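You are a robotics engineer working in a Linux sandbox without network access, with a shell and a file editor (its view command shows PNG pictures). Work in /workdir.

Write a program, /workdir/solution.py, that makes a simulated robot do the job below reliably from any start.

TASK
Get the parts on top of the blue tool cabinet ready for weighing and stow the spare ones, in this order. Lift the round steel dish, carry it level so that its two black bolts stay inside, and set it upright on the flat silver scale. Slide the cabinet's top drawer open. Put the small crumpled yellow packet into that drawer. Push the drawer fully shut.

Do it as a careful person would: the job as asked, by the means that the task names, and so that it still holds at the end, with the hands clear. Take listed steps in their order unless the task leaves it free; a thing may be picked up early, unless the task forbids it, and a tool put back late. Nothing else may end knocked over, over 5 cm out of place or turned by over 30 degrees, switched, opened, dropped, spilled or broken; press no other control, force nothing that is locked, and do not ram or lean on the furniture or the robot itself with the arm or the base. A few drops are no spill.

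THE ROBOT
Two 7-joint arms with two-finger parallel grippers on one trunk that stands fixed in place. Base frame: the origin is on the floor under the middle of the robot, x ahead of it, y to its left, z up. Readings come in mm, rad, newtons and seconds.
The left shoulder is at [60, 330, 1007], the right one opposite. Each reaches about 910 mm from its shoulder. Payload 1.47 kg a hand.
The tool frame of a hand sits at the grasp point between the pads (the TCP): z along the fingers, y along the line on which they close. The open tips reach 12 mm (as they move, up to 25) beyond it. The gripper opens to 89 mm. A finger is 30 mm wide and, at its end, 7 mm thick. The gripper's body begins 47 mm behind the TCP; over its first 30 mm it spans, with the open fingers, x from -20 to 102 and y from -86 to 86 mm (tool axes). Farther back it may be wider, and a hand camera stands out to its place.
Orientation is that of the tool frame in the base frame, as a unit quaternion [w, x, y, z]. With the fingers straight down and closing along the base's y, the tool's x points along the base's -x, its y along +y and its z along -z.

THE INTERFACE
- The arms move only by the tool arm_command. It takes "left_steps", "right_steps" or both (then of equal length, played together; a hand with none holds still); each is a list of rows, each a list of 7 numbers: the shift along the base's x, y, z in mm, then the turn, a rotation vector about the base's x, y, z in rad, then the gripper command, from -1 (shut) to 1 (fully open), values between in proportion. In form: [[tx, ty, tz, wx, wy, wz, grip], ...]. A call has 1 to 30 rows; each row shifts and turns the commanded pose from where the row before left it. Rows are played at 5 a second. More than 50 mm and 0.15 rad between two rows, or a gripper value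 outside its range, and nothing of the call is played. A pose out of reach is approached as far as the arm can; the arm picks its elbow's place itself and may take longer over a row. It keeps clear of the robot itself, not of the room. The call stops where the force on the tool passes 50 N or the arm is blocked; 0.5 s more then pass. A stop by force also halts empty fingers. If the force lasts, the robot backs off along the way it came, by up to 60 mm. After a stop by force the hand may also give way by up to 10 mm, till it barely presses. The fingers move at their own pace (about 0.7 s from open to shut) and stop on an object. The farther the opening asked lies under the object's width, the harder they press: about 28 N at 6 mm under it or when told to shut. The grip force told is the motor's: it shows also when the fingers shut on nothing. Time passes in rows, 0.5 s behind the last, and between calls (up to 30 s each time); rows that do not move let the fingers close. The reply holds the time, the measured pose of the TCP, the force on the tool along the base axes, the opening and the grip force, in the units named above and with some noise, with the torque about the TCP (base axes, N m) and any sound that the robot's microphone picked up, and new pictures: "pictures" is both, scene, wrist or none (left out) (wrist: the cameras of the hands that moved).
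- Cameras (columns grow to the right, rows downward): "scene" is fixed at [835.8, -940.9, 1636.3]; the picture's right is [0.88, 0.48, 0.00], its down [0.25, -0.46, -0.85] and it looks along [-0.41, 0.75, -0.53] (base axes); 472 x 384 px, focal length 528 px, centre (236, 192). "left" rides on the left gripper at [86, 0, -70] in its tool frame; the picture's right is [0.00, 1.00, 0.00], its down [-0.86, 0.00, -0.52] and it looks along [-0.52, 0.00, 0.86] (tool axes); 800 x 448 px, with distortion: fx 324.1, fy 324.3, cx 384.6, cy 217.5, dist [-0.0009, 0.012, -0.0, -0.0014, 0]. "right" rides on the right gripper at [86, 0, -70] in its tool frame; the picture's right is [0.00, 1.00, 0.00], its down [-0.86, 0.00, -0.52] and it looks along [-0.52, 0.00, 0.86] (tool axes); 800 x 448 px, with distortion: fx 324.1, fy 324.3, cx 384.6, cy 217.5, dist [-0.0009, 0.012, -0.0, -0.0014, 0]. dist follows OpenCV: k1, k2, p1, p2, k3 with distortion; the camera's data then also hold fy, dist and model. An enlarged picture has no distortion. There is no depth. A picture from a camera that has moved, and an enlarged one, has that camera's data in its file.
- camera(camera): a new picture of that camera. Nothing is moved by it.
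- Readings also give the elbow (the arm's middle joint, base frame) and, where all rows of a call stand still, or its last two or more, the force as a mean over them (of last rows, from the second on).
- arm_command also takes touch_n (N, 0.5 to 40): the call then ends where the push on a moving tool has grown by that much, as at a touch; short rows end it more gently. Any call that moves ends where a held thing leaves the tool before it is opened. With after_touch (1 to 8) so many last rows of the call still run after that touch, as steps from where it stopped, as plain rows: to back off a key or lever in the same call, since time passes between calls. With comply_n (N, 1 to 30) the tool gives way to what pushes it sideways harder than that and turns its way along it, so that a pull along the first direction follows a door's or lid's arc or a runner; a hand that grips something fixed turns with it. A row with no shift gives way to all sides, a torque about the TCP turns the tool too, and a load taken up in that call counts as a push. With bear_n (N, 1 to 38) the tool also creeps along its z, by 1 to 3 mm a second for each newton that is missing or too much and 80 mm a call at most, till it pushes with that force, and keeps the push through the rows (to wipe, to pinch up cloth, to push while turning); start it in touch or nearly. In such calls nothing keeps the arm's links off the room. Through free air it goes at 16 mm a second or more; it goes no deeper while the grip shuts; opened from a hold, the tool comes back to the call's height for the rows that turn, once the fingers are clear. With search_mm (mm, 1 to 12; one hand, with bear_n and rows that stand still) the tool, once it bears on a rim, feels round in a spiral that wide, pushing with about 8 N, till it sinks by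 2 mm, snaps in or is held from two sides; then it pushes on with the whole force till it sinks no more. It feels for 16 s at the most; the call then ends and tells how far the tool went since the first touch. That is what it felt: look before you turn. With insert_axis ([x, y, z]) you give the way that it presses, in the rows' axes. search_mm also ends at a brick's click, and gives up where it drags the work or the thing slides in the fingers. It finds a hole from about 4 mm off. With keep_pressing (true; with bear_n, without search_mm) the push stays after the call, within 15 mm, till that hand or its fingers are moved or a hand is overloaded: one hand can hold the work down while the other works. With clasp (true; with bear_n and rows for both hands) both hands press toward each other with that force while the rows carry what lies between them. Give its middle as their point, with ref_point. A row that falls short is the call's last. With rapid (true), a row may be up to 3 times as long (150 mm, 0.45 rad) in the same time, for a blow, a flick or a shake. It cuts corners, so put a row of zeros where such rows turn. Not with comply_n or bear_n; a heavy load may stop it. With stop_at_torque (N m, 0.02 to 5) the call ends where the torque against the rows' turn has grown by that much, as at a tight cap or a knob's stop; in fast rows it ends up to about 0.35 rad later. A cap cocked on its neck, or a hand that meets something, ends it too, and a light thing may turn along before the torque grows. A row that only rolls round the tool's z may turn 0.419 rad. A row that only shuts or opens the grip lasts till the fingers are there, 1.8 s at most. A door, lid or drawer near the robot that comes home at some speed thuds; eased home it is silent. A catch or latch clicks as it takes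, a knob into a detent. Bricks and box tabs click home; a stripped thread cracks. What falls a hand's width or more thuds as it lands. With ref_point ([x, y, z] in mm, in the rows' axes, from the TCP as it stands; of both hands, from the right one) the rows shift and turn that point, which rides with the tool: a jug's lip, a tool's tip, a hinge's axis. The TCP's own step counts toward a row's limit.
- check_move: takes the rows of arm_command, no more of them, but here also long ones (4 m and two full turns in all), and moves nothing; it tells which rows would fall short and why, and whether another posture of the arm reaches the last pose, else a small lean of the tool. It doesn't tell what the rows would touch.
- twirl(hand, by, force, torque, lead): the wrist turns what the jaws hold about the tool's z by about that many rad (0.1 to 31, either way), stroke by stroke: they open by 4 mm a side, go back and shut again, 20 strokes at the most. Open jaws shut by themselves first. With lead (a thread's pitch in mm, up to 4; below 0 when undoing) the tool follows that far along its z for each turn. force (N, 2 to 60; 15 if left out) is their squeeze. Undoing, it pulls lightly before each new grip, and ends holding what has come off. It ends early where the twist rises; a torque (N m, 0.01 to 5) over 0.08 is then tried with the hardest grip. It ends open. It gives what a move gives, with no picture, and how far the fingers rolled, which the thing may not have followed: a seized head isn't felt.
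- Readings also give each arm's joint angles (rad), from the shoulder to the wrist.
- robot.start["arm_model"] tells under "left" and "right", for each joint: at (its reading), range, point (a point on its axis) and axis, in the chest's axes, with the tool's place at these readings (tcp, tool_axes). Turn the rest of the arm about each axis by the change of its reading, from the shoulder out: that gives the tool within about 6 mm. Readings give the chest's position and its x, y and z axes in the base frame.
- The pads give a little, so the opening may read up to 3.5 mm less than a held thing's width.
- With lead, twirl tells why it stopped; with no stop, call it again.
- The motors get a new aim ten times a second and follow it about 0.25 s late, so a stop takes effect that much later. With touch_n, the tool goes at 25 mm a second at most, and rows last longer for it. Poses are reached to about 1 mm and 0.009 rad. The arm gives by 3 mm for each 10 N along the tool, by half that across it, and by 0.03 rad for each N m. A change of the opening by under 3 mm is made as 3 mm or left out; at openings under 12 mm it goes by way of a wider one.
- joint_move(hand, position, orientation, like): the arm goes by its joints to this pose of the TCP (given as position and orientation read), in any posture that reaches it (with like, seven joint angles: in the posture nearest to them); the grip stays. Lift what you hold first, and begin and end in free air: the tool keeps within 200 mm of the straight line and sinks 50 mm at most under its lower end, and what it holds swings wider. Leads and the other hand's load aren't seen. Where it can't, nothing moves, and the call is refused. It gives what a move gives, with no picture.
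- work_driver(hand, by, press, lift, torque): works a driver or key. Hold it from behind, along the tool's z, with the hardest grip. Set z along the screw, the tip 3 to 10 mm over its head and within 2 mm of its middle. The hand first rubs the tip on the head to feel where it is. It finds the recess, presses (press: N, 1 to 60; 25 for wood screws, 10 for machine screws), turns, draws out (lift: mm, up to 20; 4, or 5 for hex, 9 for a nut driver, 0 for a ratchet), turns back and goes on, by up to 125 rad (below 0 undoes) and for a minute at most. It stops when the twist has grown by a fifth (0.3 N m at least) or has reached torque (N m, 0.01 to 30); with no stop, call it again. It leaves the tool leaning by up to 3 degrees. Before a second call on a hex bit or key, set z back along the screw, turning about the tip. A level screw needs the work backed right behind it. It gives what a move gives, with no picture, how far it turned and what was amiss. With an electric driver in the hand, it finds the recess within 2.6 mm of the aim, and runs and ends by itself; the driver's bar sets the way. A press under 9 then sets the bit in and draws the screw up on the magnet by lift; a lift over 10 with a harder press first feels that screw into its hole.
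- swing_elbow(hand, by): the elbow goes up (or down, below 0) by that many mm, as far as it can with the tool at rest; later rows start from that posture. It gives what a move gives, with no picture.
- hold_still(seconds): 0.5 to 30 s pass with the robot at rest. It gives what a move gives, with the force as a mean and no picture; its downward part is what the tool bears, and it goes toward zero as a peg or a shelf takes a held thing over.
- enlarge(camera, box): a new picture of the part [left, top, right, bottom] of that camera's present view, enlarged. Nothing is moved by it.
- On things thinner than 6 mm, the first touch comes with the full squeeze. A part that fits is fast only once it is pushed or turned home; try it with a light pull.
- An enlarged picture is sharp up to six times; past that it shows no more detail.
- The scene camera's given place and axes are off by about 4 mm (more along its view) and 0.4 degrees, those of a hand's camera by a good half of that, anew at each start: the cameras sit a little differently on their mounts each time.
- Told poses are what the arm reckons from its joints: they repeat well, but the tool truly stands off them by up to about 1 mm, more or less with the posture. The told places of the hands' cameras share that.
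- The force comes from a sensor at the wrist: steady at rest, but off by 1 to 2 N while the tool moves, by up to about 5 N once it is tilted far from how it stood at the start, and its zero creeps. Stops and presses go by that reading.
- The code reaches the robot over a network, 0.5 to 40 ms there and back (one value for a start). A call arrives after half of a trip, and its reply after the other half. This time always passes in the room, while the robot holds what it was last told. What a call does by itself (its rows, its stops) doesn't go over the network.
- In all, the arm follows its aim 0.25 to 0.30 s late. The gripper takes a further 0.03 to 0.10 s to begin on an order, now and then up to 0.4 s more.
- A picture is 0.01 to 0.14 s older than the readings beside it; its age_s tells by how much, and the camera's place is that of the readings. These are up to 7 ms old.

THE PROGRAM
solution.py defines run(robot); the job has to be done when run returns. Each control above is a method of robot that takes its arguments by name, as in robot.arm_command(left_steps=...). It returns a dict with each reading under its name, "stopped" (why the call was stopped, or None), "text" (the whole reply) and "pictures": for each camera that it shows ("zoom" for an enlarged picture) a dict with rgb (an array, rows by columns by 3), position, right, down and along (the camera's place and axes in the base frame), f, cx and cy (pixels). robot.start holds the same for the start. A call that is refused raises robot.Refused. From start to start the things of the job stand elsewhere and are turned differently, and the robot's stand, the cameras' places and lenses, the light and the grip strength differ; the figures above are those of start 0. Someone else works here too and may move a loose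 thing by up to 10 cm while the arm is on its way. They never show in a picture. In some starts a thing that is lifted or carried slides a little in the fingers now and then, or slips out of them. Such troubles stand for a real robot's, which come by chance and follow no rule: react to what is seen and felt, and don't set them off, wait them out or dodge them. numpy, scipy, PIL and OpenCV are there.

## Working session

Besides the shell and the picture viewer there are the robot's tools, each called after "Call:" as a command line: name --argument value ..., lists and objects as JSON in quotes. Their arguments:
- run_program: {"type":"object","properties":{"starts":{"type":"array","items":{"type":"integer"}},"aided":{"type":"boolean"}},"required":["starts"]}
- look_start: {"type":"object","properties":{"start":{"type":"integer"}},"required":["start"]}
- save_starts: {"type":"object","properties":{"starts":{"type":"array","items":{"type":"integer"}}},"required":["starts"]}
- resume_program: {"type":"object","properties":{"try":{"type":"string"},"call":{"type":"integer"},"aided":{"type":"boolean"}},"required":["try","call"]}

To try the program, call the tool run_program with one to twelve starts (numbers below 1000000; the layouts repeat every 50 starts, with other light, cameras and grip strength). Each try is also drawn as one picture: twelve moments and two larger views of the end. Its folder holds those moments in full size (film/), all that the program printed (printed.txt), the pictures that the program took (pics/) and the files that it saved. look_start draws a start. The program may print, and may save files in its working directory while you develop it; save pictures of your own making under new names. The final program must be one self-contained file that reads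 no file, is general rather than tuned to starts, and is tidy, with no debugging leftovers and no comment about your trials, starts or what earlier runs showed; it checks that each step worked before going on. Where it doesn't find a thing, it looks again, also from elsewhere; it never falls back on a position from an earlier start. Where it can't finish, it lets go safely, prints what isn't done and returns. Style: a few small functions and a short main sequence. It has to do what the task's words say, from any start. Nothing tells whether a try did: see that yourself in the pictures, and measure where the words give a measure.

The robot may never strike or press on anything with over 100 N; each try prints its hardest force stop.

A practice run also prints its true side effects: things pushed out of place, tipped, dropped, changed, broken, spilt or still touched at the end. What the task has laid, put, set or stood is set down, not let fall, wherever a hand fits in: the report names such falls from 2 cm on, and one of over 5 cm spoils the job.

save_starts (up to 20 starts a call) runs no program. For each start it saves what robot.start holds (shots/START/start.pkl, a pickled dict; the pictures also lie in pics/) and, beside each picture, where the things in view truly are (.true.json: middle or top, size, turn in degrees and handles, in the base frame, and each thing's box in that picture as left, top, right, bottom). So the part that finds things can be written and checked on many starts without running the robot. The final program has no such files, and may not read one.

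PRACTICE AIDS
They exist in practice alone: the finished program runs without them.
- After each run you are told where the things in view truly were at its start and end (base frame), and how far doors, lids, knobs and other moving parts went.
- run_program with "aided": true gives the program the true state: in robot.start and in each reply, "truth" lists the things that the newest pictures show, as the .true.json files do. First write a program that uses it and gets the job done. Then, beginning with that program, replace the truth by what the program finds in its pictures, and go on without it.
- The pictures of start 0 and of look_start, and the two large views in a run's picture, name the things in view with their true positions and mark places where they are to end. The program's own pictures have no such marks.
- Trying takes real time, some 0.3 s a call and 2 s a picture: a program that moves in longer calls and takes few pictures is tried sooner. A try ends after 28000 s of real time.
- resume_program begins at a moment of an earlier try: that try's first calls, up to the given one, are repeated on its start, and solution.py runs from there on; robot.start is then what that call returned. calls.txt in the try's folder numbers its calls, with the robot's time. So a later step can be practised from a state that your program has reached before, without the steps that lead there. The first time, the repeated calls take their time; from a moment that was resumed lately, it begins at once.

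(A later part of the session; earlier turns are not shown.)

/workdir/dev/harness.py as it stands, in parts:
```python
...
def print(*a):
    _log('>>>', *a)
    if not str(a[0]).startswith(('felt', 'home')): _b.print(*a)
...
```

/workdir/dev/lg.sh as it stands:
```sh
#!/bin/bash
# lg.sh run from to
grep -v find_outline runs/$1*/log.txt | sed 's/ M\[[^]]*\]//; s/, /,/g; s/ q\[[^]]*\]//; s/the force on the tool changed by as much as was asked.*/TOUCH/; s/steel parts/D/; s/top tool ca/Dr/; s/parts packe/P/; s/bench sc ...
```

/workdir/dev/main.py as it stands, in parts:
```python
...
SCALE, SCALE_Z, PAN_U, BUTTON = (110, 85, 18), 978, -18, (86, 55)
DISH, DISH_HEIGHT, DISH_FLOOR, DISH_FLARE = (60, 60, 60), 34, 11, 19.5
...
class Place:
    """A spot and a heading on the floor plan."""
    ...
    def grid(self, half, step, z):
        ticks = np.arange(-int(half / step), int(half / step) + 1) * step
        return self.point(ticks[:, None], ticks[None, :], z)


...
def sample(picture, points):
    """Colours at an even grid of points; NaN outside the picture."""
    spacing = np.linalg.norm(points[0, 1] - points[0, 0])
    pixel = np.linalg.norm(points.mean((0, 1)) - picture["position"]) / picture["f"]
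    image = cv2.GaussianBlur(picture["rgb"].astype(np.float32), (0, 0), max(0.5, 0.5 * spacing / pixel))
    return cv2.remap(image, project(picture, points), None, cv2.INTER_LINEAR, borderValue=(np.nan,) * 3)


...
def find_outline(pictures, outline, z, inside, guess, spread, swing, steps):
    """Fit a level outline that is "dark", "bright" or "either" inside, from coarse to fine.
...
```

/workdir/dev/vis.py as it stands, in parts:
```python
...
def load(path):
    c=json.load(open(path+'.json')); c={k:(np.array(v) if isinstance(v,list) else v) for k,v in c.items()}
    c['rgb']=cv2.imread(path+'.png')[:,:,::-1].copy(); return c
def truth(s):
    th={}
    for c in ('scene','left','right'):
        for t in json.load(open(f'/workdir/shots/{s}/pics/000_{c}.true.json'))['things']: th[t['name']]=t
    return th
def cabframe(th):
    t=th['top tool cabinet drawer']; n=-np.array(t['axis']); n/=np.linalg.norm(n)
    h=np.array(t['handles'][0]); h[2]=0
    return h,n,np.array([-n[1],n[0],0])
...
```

```bash
cd /workdir && for s in 2 3 5 9 11; do echo == $s; grep -B2 "did not arrive" runs/011_start$s/log.txt | sed 's/, /,/g; s/ M\[[^]]*\]//' | cut -c1-170; done; grep -v "^   #.*\(swing\|open_to\|rise\|back_off\)" runs/011_start5/log.txt | sed -n 5,50p | sed 's/, /,/g; s/ M\[[^]]*\]//; s/ q\[[^]]*\]//; s/top tool.*//' | cut -c1-130
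```

```text
== 2
   #38 shift<pull_drawer<open_drawer l t63.5 [499.5,-37.8,916.3] F[13.1,-4.5,0.3] w23.5 q[-0.0,0.5,1.0,2.4,-2.6,1.5,1.0]
   #39 shift<go<pull_drawer l t66.9 [334.5,-37.7,916.2] F[1.7,2.5,0.3] w23.5 q[0.2,0.5,1.2,2.7,-2.2,1.8,1.1]
>>> Trying again: the left hand did not arrive (out of reach).
== 3
   #38 shift<pull_drawer<open_drawer r t64.5 [500.5,40.5,915.7] F[18.6,6.0,-1.8] w23.6 q[-1.1,-0.7,2.0,2.3,-2.2,0.8,1.6]
   #39 shift<go<pull_drawer r t67.8 [332.1,40.2,915.6] F[0.9,2.2,0.3] w23.6 q[-0.5,-0.5,2.0,2.6,-1.8,1.1,1.4]
>>> Trying again: the right hand did not arrive (out of reach).
== 5
   #100 shift<pull_drawer<open_drawer l t152.5 [503.8,-39.6,916.3] F[23.8,-13.9,1.9] w23.2 q[0.0,0.5,0.9,2.4,-2.6,1.5,1.0]
   #101 shift<go<pull_drawer l t155.9 [329.9,-39.5,915.9] F[5.4,-5.9,3.6] w23.6 q[0.2,0.5,1.2,2.7,-2.1,1.8,1.1]
>>> Trying again: the left hand did not arrive (out of reach).
== 9
   #40 shift<pull_drawer<open_drawer l t76.3 [498.9,-37.3,916.3] F[15.0,-5.1,-1.1] w23.6 q[-1.1,-0.7,2.0,2.3,-2.2,0.8,1.6]
   #41 shift<go<pull_drawer l t79.7 [333.7,-37.1,916.2] F[2.1,-1.9,0.4] w23.6 q[-0.5,-0.5,2.0,2.6,-1.8,1.1,1.4]
>>> Trying again: the left hand did not arrive (out of reach).
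== 11
   #52 shift<pull_drawer<open_drawer l t84.9 [502.3,-37.2,916.0] F[17.9,-8.9,0.3] w23.7 q[-0.0,0.5,1.0,2.4,-2.6,1.5,1.0]
   #53 shift<go<pull_drawer l t88.2 [332.7,-37.0,916.0] F[2.2,2.3,4.3] w23.7 q[0.2,0.5,1.2,2.7,-2.2,1.9,1.1]
>>> Trying again: the left hand did not arrive (out of reach).
     = find_mat (Place([ 506.5 -103.3],0.07),0.73)
   #5 look<view<survey steel parts:[677.0,-180.0,977.0] 
     = find_outline (Place([658.  25.],0.07),0.72)
     = find_scale Place([658.  25.],0.07)
     = find_outline (Place([ 664.5 -180. ],0.00),0.44)
     = find_dish [ 664.5 -180.   978. ]
     = find_outline (Place([ 676.5 -181. ],0.00),0.90)
     = find_dish [ 676.5 -181.   960. ]
     = find_bolts n=845
   #8 shift<go<weigh_dish r t20.4 [600.5,-198.7,1054.9] F[0.0,-0.1,-0.3] w24.0
   #9 look<weigh_dish<carry_out steel parts:[677.0,-180.0,977.0] 
     = find_outline (Place([ 672.5 -181. ],0.00),0.44)
     = find_dish [ 672.5 -181.   960. ]
   #10 shift<go<weigh_dish r t21.2 [604.6,-197.3,1031.7] F[0.4,-0.1,-0.4] w24.0
   #11 shift<go<weigh_dish r t23.4 [615.3,-195.1,997.7] F[0.3,-0.1,-0.4] w24.0
   #12 look<weigh_dish<carry_out steel parts:[677.0,-180.0,977.0] 
     = find_outline (Place([ 667.5 -177. ],0.00),0.31)
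     = find_dish [ 667.5 -177.   960. ]
>>> Trying again: the dish is no longer where it was.
   #17 look<view<survey steel parts:[677.0,-180.0,977.0] 
     = find_outline (Place([658.  25.],-0.55),0.72)
     = find_scale Place([658.  25.],-0.55)
     = find_outline (Place([ 663.5 -179. ],0.00),0.44)
     = find_dish [ 663.5 -179.   978. ]
     = find_outline (Place([ 676.5 -181. ],0.00),0.88)
     = find_dish [ 676.5 -181.   960. ]
     = find_bolts n=860
   #20 shift<go<weigh_dish r t37.6 [600.9,-198.7,1055.0] F[0.1,-0.1,0.1] w24.4
   #21 look<weigh_dish<carry_out steel parts:[677.0,-180.0,977.0] 
     = find_outline (Place([ 674.5 -182. ],0.00),0.45)
     = find_dish [ 674.5 -182.   960. ]
   #22 shift<go<weigh_dish r t38.4 [605.7,-198.7,1032.0] F[0.0,0.2,-0.1] w24.4
   #23 shift<go<weigh_dish r t40.6 [618.3,-194.8,997.5] F[0.0,0.2,-0.3] w24.4
   #24 look<weigh_dish<carry_out steel parts:[677.0,-180.0,977.0] 
     = find_outline (Place([ 667.5 -179. ],0.00),0.34)
     = find_dish [ 667.5 -179.   960. ]
>>> Trying again: the dish is no longer where it was.
   #29 look<view<survey steel parts:[677.0,-180.0,977.0] 
     = find_outline (Place([658.  25.],0.07),0.72)
     = find_scale Place([658.  25.],0.07)
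     = find_outline (Place([ 666.5 -181. ],0.00),0.45)
     = find_dish [ 666.5 -181.   978. ]
     = find_outline (Place([ 676.5 -181. ],0.00),0.89)
     = find_dish [ 676.5 -181.   960. ]
     = find_bolts n=827
   #32 shift<go<weigh_dish r t55.2 [600.9,-200.0,1056.1] F[-0.1,0.0,-0.7] w24.4
```

```bash
cd /workdir && cat > dev/t_dish.py <<'E'
import sys,glob,json,re; sys.path.insert(0,'dev')
from main import *
import vis
def looks(d):
    L=[l for l in open(d+'/log.txt') if re.match(r' +#\d+ look<',l)]
    pics=[p[:-4] for p in sorted(glob.glob(d+'/pics/*.png')) if '/000_' not in p]
    return list(zip(L,pics))
def tr(l,k):
    m=re.search(k+r':\[([^]]*)\]',l); return m and np.array(eval(m.group(1)))
if __name__=='__main__':
    rows=[]
    for d in sys.argv[1:]:
        ims=[]
        for l,f in [x for x in looks('runs/'+d) if 'weigh_dish' in x[0]][-5:]:
            t=tr(l,'steel parts'); p=vis.load(f)
            g=Place(t).grid(80,0.6,t[2]+17)
            im=np.nan_to_num(sample(p,g)).astype(np.uint8).copy()
            c=len(im)//2
            cv2.circle(im,(c,c),int(60/0.6),(255,0,0),1)
            ims.append(im[::-1,::-1])
        rows.append(np.hstack((ims+[ims[0]*0]*5)[:5]))
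    cv2.imwrite('/tmp/a.png',np.vstack(rows)[:,:,::-1])
E
python dev/t_dish.py 011_start5 011_start8 011_start11
```

```text
(no output)
```

View /tmp/a.png

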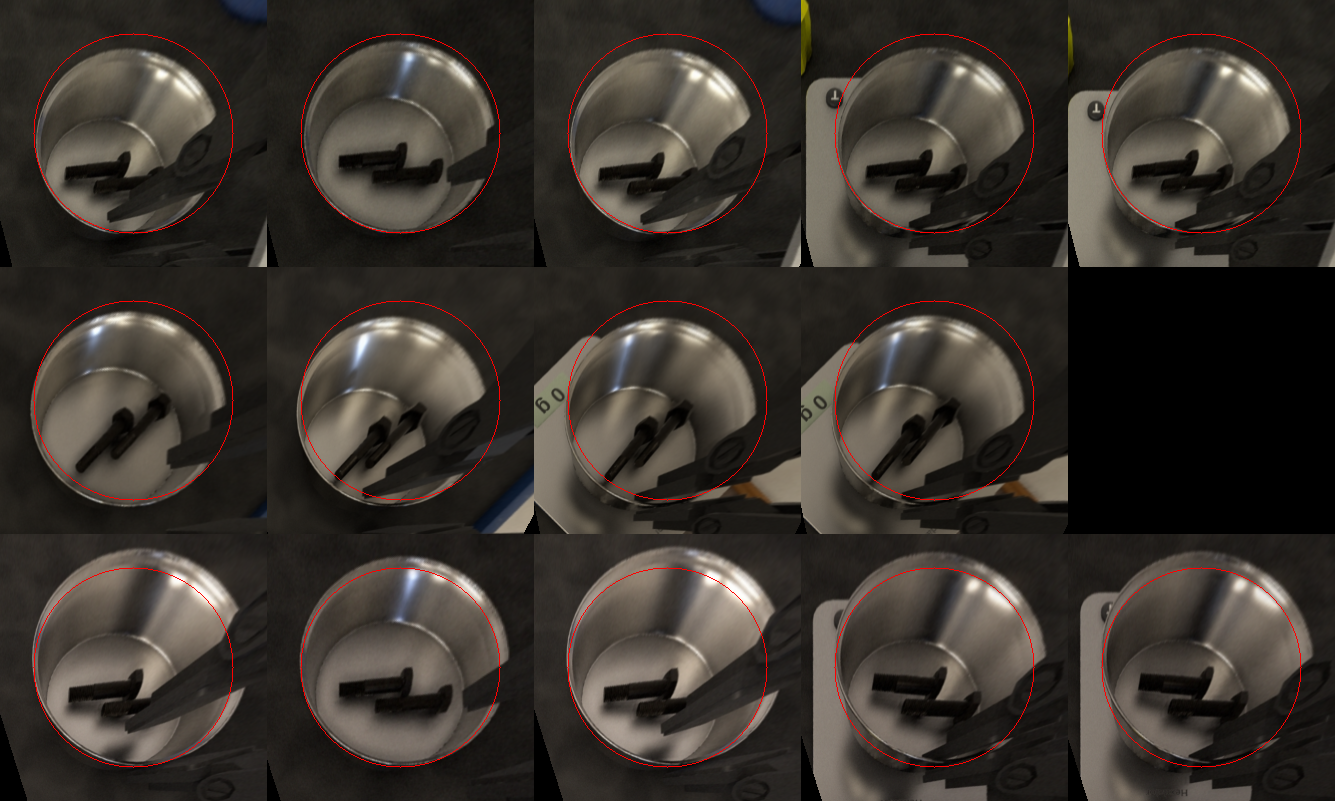

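```bash
cd /workdir && cat > /tmp/a.py <<'E'
import sys,time; sys.path.insert(0,'dev')
from t_dish import *
for d in sorted(glob.glob('runs/011*')):
    out=[]
    for l,f in looks(d):
        if 'weigh_dish' not in l and not (not out and 'survey' in l): continue
        t=tr(l,'steel parts'); p=vis.load(f); t0=time.time()
        fits=[(*find_outline([p],DISH,t[2]+17+dz,'either',Place(t+(5,-4,0)),25,0,(1.5,)),dz) for dz in range(-10,11,2)]
        pl,sc,dz=max(fits,key=lambda f:f[1])
        e=pl.origin-t
        out.append(f'({e[0]:.0f},{e[1]:.0f},{dz}|{sc:.2f})')
    print(d[9:],*out[:6], round(time.time()-t0,2))
E
python /tmp/a.py; dev/lg.sh 011_start8 52 70 150
```

```text
start11 (-7,2,6|0.89) (-2,0,6|0.80) (-2,0,6|0.71) (-2,0,6|0.81) (-2,0,6|0.70) (0,-1,4|0.58) 0.27
start2 (0,0,0|0.90) (0,0,-2|0.77) (2,-1,-4|0.76) (4,-2,-4|0.62) 0.29
start27 (-4,0,6|0.89) (-2,2,4|0.74) (-2,2,2|0.69) (2,0,0|0.61) 0.29
start28 (-4,-2,2|0.90) (-2,-1,2|0.80) (-2,-1,2|0.69) (-1,-2,0|0.60) 0.22
start3 (-7,2,8|0.90) (-1,2,2|0.81) (-1,2,2|0.70) (-2,2,2|0.62) 0.22
start33 (2,2,6|0.90) (0,4,0|0.76) (0,2,-2|0.74) (2,-1,-2|0.62) 0.26
start36 (-1,4,0|0.89) (-1,-1,0|0.77) (-1,-1,0|0.73) (-1,-2,0|0.64) 0.22
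start4 (-2,2,2|0.88) (-1,2,-2|0.77) (-1,4,-2|0.72) (-1,0,-2|0.60) 0.3
start5 (0,-1,-2|0.89) (2,-1,-4|0.75) (4,-1,-6|0.69) (2,-1,-4|0.77) (4,-1,-6|0.70) (2,-1,-4|0.78) 0.29
start7 (-2,0,0|0.87) (-1,0,0|0.77) (0,-1,-2|0.70) (0,-1,-2|0.62) 0.32
start8 (-4,2,2|0.90) (-4,2,-2|0.77) (-2,2,-4|0.69) (-2,0,-4|0.58) (-1,0,-4|0.59) 0.27
start9 (-7,2,6|0.90) (2,0,0|0.79) (2,0,0|0.68) (2,-1,0|0.57) 0.22
#52 swing_to<ready<stow_packet l t92.6 [437.3,372.9,1200.2] F[-0.4,-0.9,0.2] w88.9
= packet_grip ([335.9 738.6 991. ],z[ 0. -0. -1.] x[0.56 0.83 0.  ])
#53 open_to<stow_packet l t94.0 [437.0,372.4,1200.5] F[-0.1,-0.8,0.0] w71.4
#54 go<stow_packet l t97.5 [336.9,738.0,1061.2] F[0.2,-0.7,0.0] w71.4
#55 look<stow_packet D:[362.0,534.0,995.0] Dr:156.3 P:[337.0,742.0,979.0] S:[363.0,547.0,969.0]
= find_packet [338.3 747.3 979. ]
#56 go<stow_packet l t98.4 [338.2,747.6,1035.6] F[0.1,-0.1,-0.2] w71.4
#57 go<stow_packet l t101.5 [337.2,747.8,990.9] F[-0.3,-0.6,0.4] w71.4
#58 open_to<stow_packet l t103.0 [337.4,748.0,991.3] F[0.2,-1.0,2.6] w42.9
#59 go<stow_packet l t104.0 [338.3,747.1,1022.2] F[-0.1,-1.0,-0.6] w42.9
#60 go<stow_packet l t105.1 [367.1,717.9,1024.1] F[0.2,-0.8,0.0] w42.9
#61 go<stow_packet l t108.5 [174.4,526.8,1021.0] F[0.2,-0.6,0.1] w42.9
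#62 go<stow_packet l t112.8 [403.5,238.6,1024.3] F[-0.4,-0.7,0.4] w0.0 !! heard: thud | stopped in row 20 (left hand): the held thing left the tool; t
>>> Trying again: the left hand did not arrive (stopped in row 20 (left hand): the held thing left the tool; the commanded pose is now the measured on
#63 back_off<let_go l t114.0 [393.0,228.5,1067.3] F[0.2,-0.4,-0.1] w0.0
#64 rise<let_go l t114.9 [393.2,228.3,1140.5] F[0.4,-1.1,0.0] w0.0
#65 swing_to<view<survey l t116.4 [314.0,328.0,1300.4] F[0.4,-0.1,-0.3] w0.0
#66 open_to<view l t117.8 [314.0,328.2,1300.4] F[0.4,-0.3,-0.4] w88.9
#67 look<view<survey D:[362.0,534.0,995.0] Dr:156.3 P:[401.0,223.0,867.0]/160 S:[363.0,547.0,969.0]
= find_scale Place([361.6 549.1],44.76)
= find_dish [360.6 535.1 978. ]
= find_bolts n=884
= find_packet [399.3 223.7 871. ]
#68 swing_to<view<measure_drawer l t120.3 [314.1,328.1,1300.5] F[0.8,-0.3,-0.3] w88.9
#69 look<view<measure_drawer D:[362.0,534.0,995.0] Dr:156.3 P:[401.0,223.0,867.0]/160 S:[363.0,547.0,969.0]
= find_drawer 153.00
#70 swing_to<ready<shut_drawer l t122.2 [437.5,373.0,1200.7] F[0.1,-0.8,0.0] w88.9
```

```bash
cd /workdir && for s in 8 33 36 28; do echo == $s; grep "pull_drawer\|swing_to<view" runs/011_start$s/log.txt | grep -v "can_follow\|open_to" | sed -n '4,15p' | sed 's/, /,/g; s/ M\[[^]]*\]//; s/ F\[[^]]*\]//; s/!!.*//; s/^ *//' | awk '{print $1,$3,$5,$7}' | paste - - ; done; grep -h "shift<pull_drawer" runs/0{08,09,11}*/log.txt | grep -o "F\[[^]]*\]" | python -c "
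import sys,numpy as np
f=[np.hypot(*eval(l[1:])[:2]) for l in sys.stdin]; print(sorted(round(x) for x in f if x>6))"
```

```text
== 8
#26 l [311.7,325.2,1299.6] q[-0.3,-1.0,0.4,2.1,-0.3,1.4,0.8]	#28 l [312.0,325.3,1300.8] q[-0.4,-0.8,0.3,1.8,-0.1,1.7,0.6]
#31 r [205.6,21.1,1200.2] q[0.9,-0.5,0.2,1.9,0.1,1.5,-0.1]	#35 r [332.0,269.7,1080.3] q[0.9,0.1,0.2,1.9,-0.3,0.3,-1.2]
#36 r [342.9,279.7,915.6] q[1.9,1.2,-1.0,2.0,0.3,-1.1,-0.8]	#37 r [377.9,314.9,915.9] q[1.8,1.3,-1.0,1.8,0.3,-1.1,-0.8]
#38 r [392.3,330.7,916.5] q[1.8,1.3,-1.0,1.7,0.3,-1.0,-0.8]	#39 r [389.1,326.7,916.6] q[1.8,1.3,-1.0,1.8,0.3,-1.0,-0.8]
#41 r [381.4,319.2,915.8] q[1.8,1.3,-1.0,1.8,0.3,-1.0,-0.8]	#42 r [278.4,216.0,915.7] q[2.1,1.1,-0.9,2.3,0.4,-1.3,-0.8]
#44 r [245.2,185.2,917.2] q[2.2,1.1,-0.9,2.5,0.5,-1.3,-0.8]	#45 r [245.9,185.4,1067.8] q[3.0,0.4,-2.1,2.2,-1.7,-0.3,0.4]
== 33
#24 r [291.8,-356.6,1299.9] q[-0.0,-0.5,0.4,1.6,2.6,-1.5,-2.2]	#29 l [191.2,-26.9,1200.2] q[0.9,-0.5,0.2,1.9,0.1,1.5,-0.1]
#33 l [332.6,-274.2,1079.8] q[0.9,0.2,0.2,1.9,-0.3,0.3,-1.2]	#34 l [342.9,-285.7,916.6] q[1.9,1.2,-0.9,2.0,0.3,-1.2,-0.9]
#35 l [379.3,-320.3,915.2] q[1.8,1.2,-0.9,1.8,0.3,-1.1,-0.9]	#36 l [391.8,-332.0,914.8] q[1.7,1.3,-0.9,1.7,0.3,-1.0,-0.9]
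#37 l [387.5,-329.5,915.3] q[1.7,1.3,-0.9,1.7,0.3,-1.0,-0.9]	#39 l [380.6,-322.4,916.9] q[1.8,1.2,-0.9,1.8,0.3,-1.1,-0.9]
#40 l [276.9,-219.3,916.6] q[2.0,1.1,-0.8,2.3,0.4,-1.3,-0.9]	#42 l [245.9,-184.5,913.8] q[2.1,1.0,-0.8,2.5,0.5,-1.4,-0.9]
#43 l [246.5,-185.9,1072.4] q[2.9,-0.2,-1.3,2.1,1.6,-0.6,-3.1]	#46 r [287.8,-353.3,1299.7] q[0.2,-0.8,0.1,1.8,-0.4,1.8,0.9]
== 36
#24 r [285.1,-347.1,1299.7] q[-0.0,-1.1,0.3,2.1,-0.5,1.5,0.9]	#26 r [285.2,-347.6,1300.3] q[-0.3,-0.9,0.2,1.9,-0.2,1.7,0.6]
#29 l [189.8,-27.4,1199.6] q[0.9,-0.5,0.2,1.9,0.1,1.5,-0.1]	#33 l [328.7,-268.6,1081.2] q[0.9,0.1,0.2,1.9,-0.3,0.3,-1.2]
#34 l [338.0,-279.5,913.8] q[1.9,1.2,-0.9,2.0,0.3,-1.2,-0.8]	#35 l [374.2,-315.1,915.4] q[1.8,1.3,-1.0,1.8,0.3,-1.1,-0.8]
#36 l [392.1,-331.4,915.5] q[1.8,1.3,-1.0,1.7,0.3,-1.0,-0.8]	#37 l [387.5,-328.6,915.9] q[1.8,1.3,-1.0,1.7,0.3,-1.0,-0.8]
#39 l [378.0,-320.2,916.8] q[1.8,1.3,-1.0,1.8,0.3,-1.1,-0.8]	#40 l [279.1,-221.4,916.9] q[2.1,1.1,-0.9,2.3,0.4,-1.3,-0.8]
#42 l [247.9,-187.1,915.4] q[2.2,1.1,-0.9,2.5,0.5,-1.3,-0.8]	#43 l [248.0,-188.2,1064.9] q[3.1,0.4,-2.1,2.3,-1.5,-0.3,0.1]
== 28
#24 l [385.8,252.1,1300.5] q[-0.2,-0.7,0.5,1.9,-0.4,1.5,1.1]	#26 l [385.8,251.6,1300.0] q[-0.4,-0.6,0.5,1.6,-0.1,1.7,0.9]
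#29 r [251.8,-1.9,1200.1] q[0.7,-0.5,0.3,1.9,0.1,1.5,-0.1]	#33 r [330.6,268.5,1080.3] q[0.8,0.1,0.4,1.9,-0.3,0.3,-1.2]
#34 r [342.0,277.9,914.9] q[1.9,1.2,-0.9,2.0,0.3,-1.2,-0.8]	#35 r [377.7,313.4,916.0] q[1.8,1.3,-0.9,1.8,0.3,-1.1,-0.8]
#36 r [393.4,330.2,915.5] q[1.7,1.3,-0.9,1.7,0.3,-1.0,-0.8]	#37 r [390.7,326.3,916.0] q[1.7,1.3,-0.9,1.7,0.3,-1.0,-0.8]
#39 r [382.3,318.1,915.5] q[1.8,1.3,-0.9,1.8,0.3,-1.1,-0.8]	#40 r [279.7,216.0,915.6] q[2.1,1.1,-0.9,2.3,0.4,-1.3,-0.9]
#42 r [246.3,184.4,916.7] q[2.2,1.0,-0.8,2.5,0.5,-1.3,-0.9]	#43 r [246.2,185.2,1136.4] q[2.4,0.7,-1.8,1.5,-2.1,-1.0,1.1]
[6, 9, 9, 9, 10, 10, 10, 12, 13, 14, 14, 15, 16, 20, 20, 20, 21, 28]
```

View /workdir/runs/011_start33/film.png

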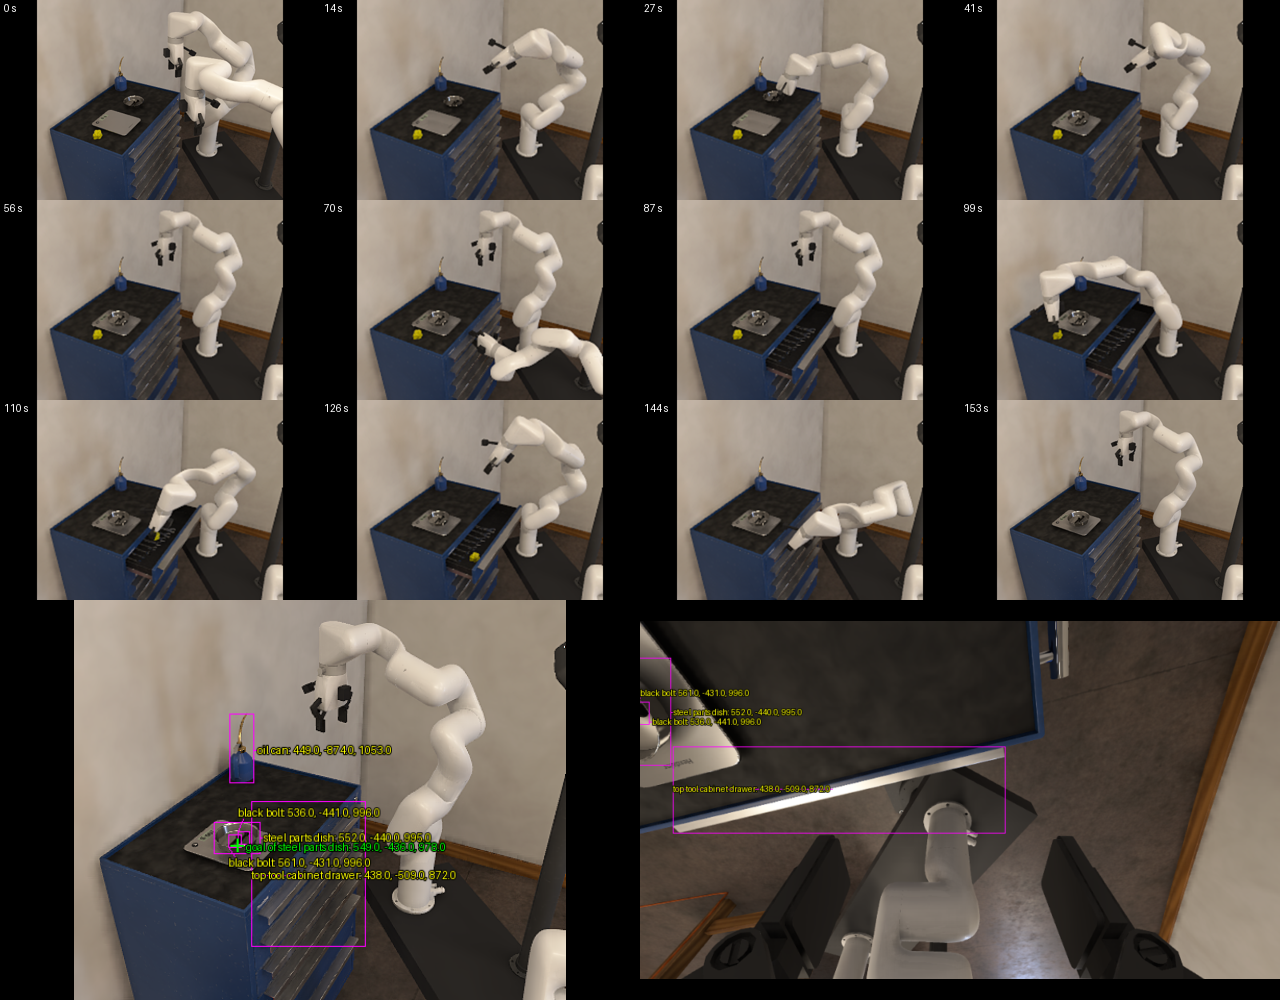

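```bash
cd /workdir && for d in runs/011*; do echo ${d:9} $(grep -B1 ">>> home" $d/log.txt | grep -o "F\[[^]]*\]\|heard: [a-z]*\|home.*" | sed 's/, /,/g') $(grep -o "felt.*" $d/log.txt | cut -c1-10) $(grep packet_grip $d/log.txt | sed 's/.*packet_grip//; s/  */ /g') $(grep "open_to<stow_packet" $d/log.txt | sed -n 2p | grep -o " w[0-9.]*") $(grep "look<view<survey" $d/log.txt | tail -1 | grep -o "packe:[^b]*" | sed 's/, /,/g'); done; grep -h "find_outline" -A1 runs/011*/log.txt | grep -B1 find_scale | grep -o "[01]\.[0-9]*)$" | sort | uniq -c | tr -s ' \n' ' '; grep -h find_bolts runs/011*/log.txt | sed 's/.*=//' | sort -n | sed -n '1p;$p'; grep -A3 "look<weigh" runs/011_start{2,8,33}/log.txt | grep -A1 find_outline | grep -B1 find_scale | cut -c1-120
```

```text
start11 F[-4.3,-1.3,2.6] heard: click home 1.2 1 felt 3.236 ([565.7 214.8 991. ], z[-0. -0. -1.] x[ 0.04 -1. 0. ]) w34.7 packe:[303.0,-5.0,871.0]
start2 F[-5.5,-2.7,1.9] heard: click home 1.3 1 felt -1.76 ([606.3 225.9 991. ], z[-0. -0. -1.] x[ 0.98 -0.19 -0. ]) w46.0 packe:[314.0,-7.0,874.0]/11
start27 F[-3.9,-0.3,1.3] heard: click home 1.2 1 felt -0.25 ([894.5 227.2 992. ], z[ 0.7 -0.09 -0.71] x[ 0.7 -0.09 0.71]) w42.8 packe:[357.0,-3.0,871.0]
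start28 F[-3.9,-1.5,1.5] heard: click home 0.8 1 felt 2.233 ([299.6 573.8 991. ], z[ 0. 0. -1.] x[-0.18 0.98 -0. ]) w38.8 packe:[424.0,214.0,876.0]/11
start3 F[-3.9,-1.5,1.9] heard: click home 1.1 1 felt 3.546 ([776.1 267.4 991.3], z[ 0.26 -0.02 -0.97] x[ 0.96 -0.08 0.26]) w46.0 packe:[306.0,-8.0,874.0]/12
start33 F[-4.3,2.0,0.8] heard: click home 0.1 1 felt -4.71 ([ 675.5 -370.2 991. ], z[-0. -0. -1.] x[ 1. -0.07 0. ]) w44.4 packe:[413.0,-235.0,871.0]
start36 F[-3.8,0.1,2.0] heard: click home 0.4 1 felt 6.503 ([ 701.7 -351.3 991. ], z[ 0. -0. -1.] x[0.95 0.31 0. ]) w43.7 packe:[413.0,-239.0,871.0]
start4 F[-3.4,-0.9,1.3] heard: click home -0.1 1 felt 4.716 ([637.4 198. 991. ], z[-0. -0. -1.] x[ 0.38 -0.93 0. ]) w41.3 packe:[311.0,-6.0,871.0]
start5 F[-2.7,-0.5,1.2] heard: click home 1.7 1 felt -3.62 ([809.7 129.6 992.7], z[ 0.48 -0.13 -0.87] x[ 0.84 -0.22 0.5 ]) w44.0 packe:[313.0,-10.0,871.0]
start7 F[-0.9,0.8,0.0] heard: click home 1.0 1 felt -1.5 ([657.2 293.6 991. ], z[-0. -0. -1.] x[ 0.52 -0.85 -0. ]) w41.0 packe:[314.0,-6.0,875.0]/13
start8 F[-3.6,-1.8,1.1] heard: click home 1.5 1 felt 3.014 ([335.9 738.6 991. ], z[ 0. -0. -1.] x[0.56 0.83 0. ]) w42.9 packe:[401.0,223.0,867.0]/160
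start9 F[-4.7,-1.1,2.1] heard: click home 1.6 1 felt 1.109 ([724.4 270.7 991.3], z[ 0.26 -0.02 -0.97] x[ 0.96 -0.09 0.26]) w42.8 packe:[307.0,-7.0,871.0]
 5 0.00) 12 0.07) 5 0.19) 1 0.21) 21 0.22) 2 0.23) 2 0.24) 1 0.25) 3 0.26) 1 0.27) 1 0.28) 1 0.29) 1 0.30) 1 0.41) 1 0.44) 3 0.55) 1 0.69) 1 0.70) 1 0.71) 6 0.72) 1 0.73) 1 0.81) 2 0.87) 1 0.88) 3 0.89) 2 0.90) 1 0.91) 5 0.92) 2 0.93) 3 0.94) 16 0.95) 13 0.96) 7 0.97) 1 0.98) 802
988
```

```bash
cd /workdir && cat > /tmp/a.py <<'E'
import sys,time; sys.path.insert(0,'dev')
from t_dish import *
ims=[]
for d in sorted(glob.glob('runs/011*')):
    s=int(d.split('start')[1]); th=vis.truth(s); 
    l,f=[x for x in looks(d) if 'weigh_dish' in x[0]][-1]
    t=tr(l,'bench scale'); p=vis.load(f); h,n,m=vis.cabframe(th); yaw=np.degrees(np.arctan2(n[1],n[0]))
    fits=[(*find_outline([p],SCALE,SCALE_Z+dz,'bright',Place(t+(5,-4,0),yaw),110,30,(4,2)),dz) for dz in (-4,0,4)]
    pl,sc,dz=max(fits,key=lambda f:f[1])
    p2=vis.load(f'shots/{s}/pics/000_scene')
    p3,s3=find_outline([p2],SCALE,SCALE_Z,'bright',Place(t+(5,-4,0),yaw),110,30,(4,2))
    print(s,(pl.origin-t)[:2].round(),round(pl.yaw-yaw),round(sc,2),dz,'scene',(p3.origin-t)[:2].round(),round(s3,2))
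    ims.append(cv2.resize(p['rgb'],(533,299)))
cv2.imwrite('/tmp/a.png',np.vstack([np.hstack(ims[:3]),np.hstack(ims[3:6])])[:,:,::-1])
E
python /tmp/a.py
```

```text
11 [-1.  0.] 1 0.37 4 scene [ -3. -10.] 0.96
2 [ 3. -2.] 1 0.4 -4 scene [-5.  8.] 0.84
27 [1. 0.] 1 0.36 0 scene [-11.   4.] 0.96
28 [-1.  0.] 0 0.42 0 scene [ 3. -4.] 0.95
3 [ 39. -92.] -10 0.31 4 scene [-1. -2.] 0.96
33 [-33.  34.] 1 0.36 -4 scene [-5.  0.] 0.95
36 [-3.  0.] 0 0.42 0 scene [-1.  4.] 0.89
4 [81. -4.] -30 0.24 -4 scene [-23.   8.] 0.69
5 [29. -6.] -3 0.27 4 scene [1. 2.] 0.83
7 [1. 0.] 1 0.43 -4 scene [13. 14.] 0.91
8 [-1.  2.] 0 0.38 -4 scene [-7. 14.] 0.9
9 [3. 0.] 0 0.42 0 scene [ 13. -10.] 0.89
```

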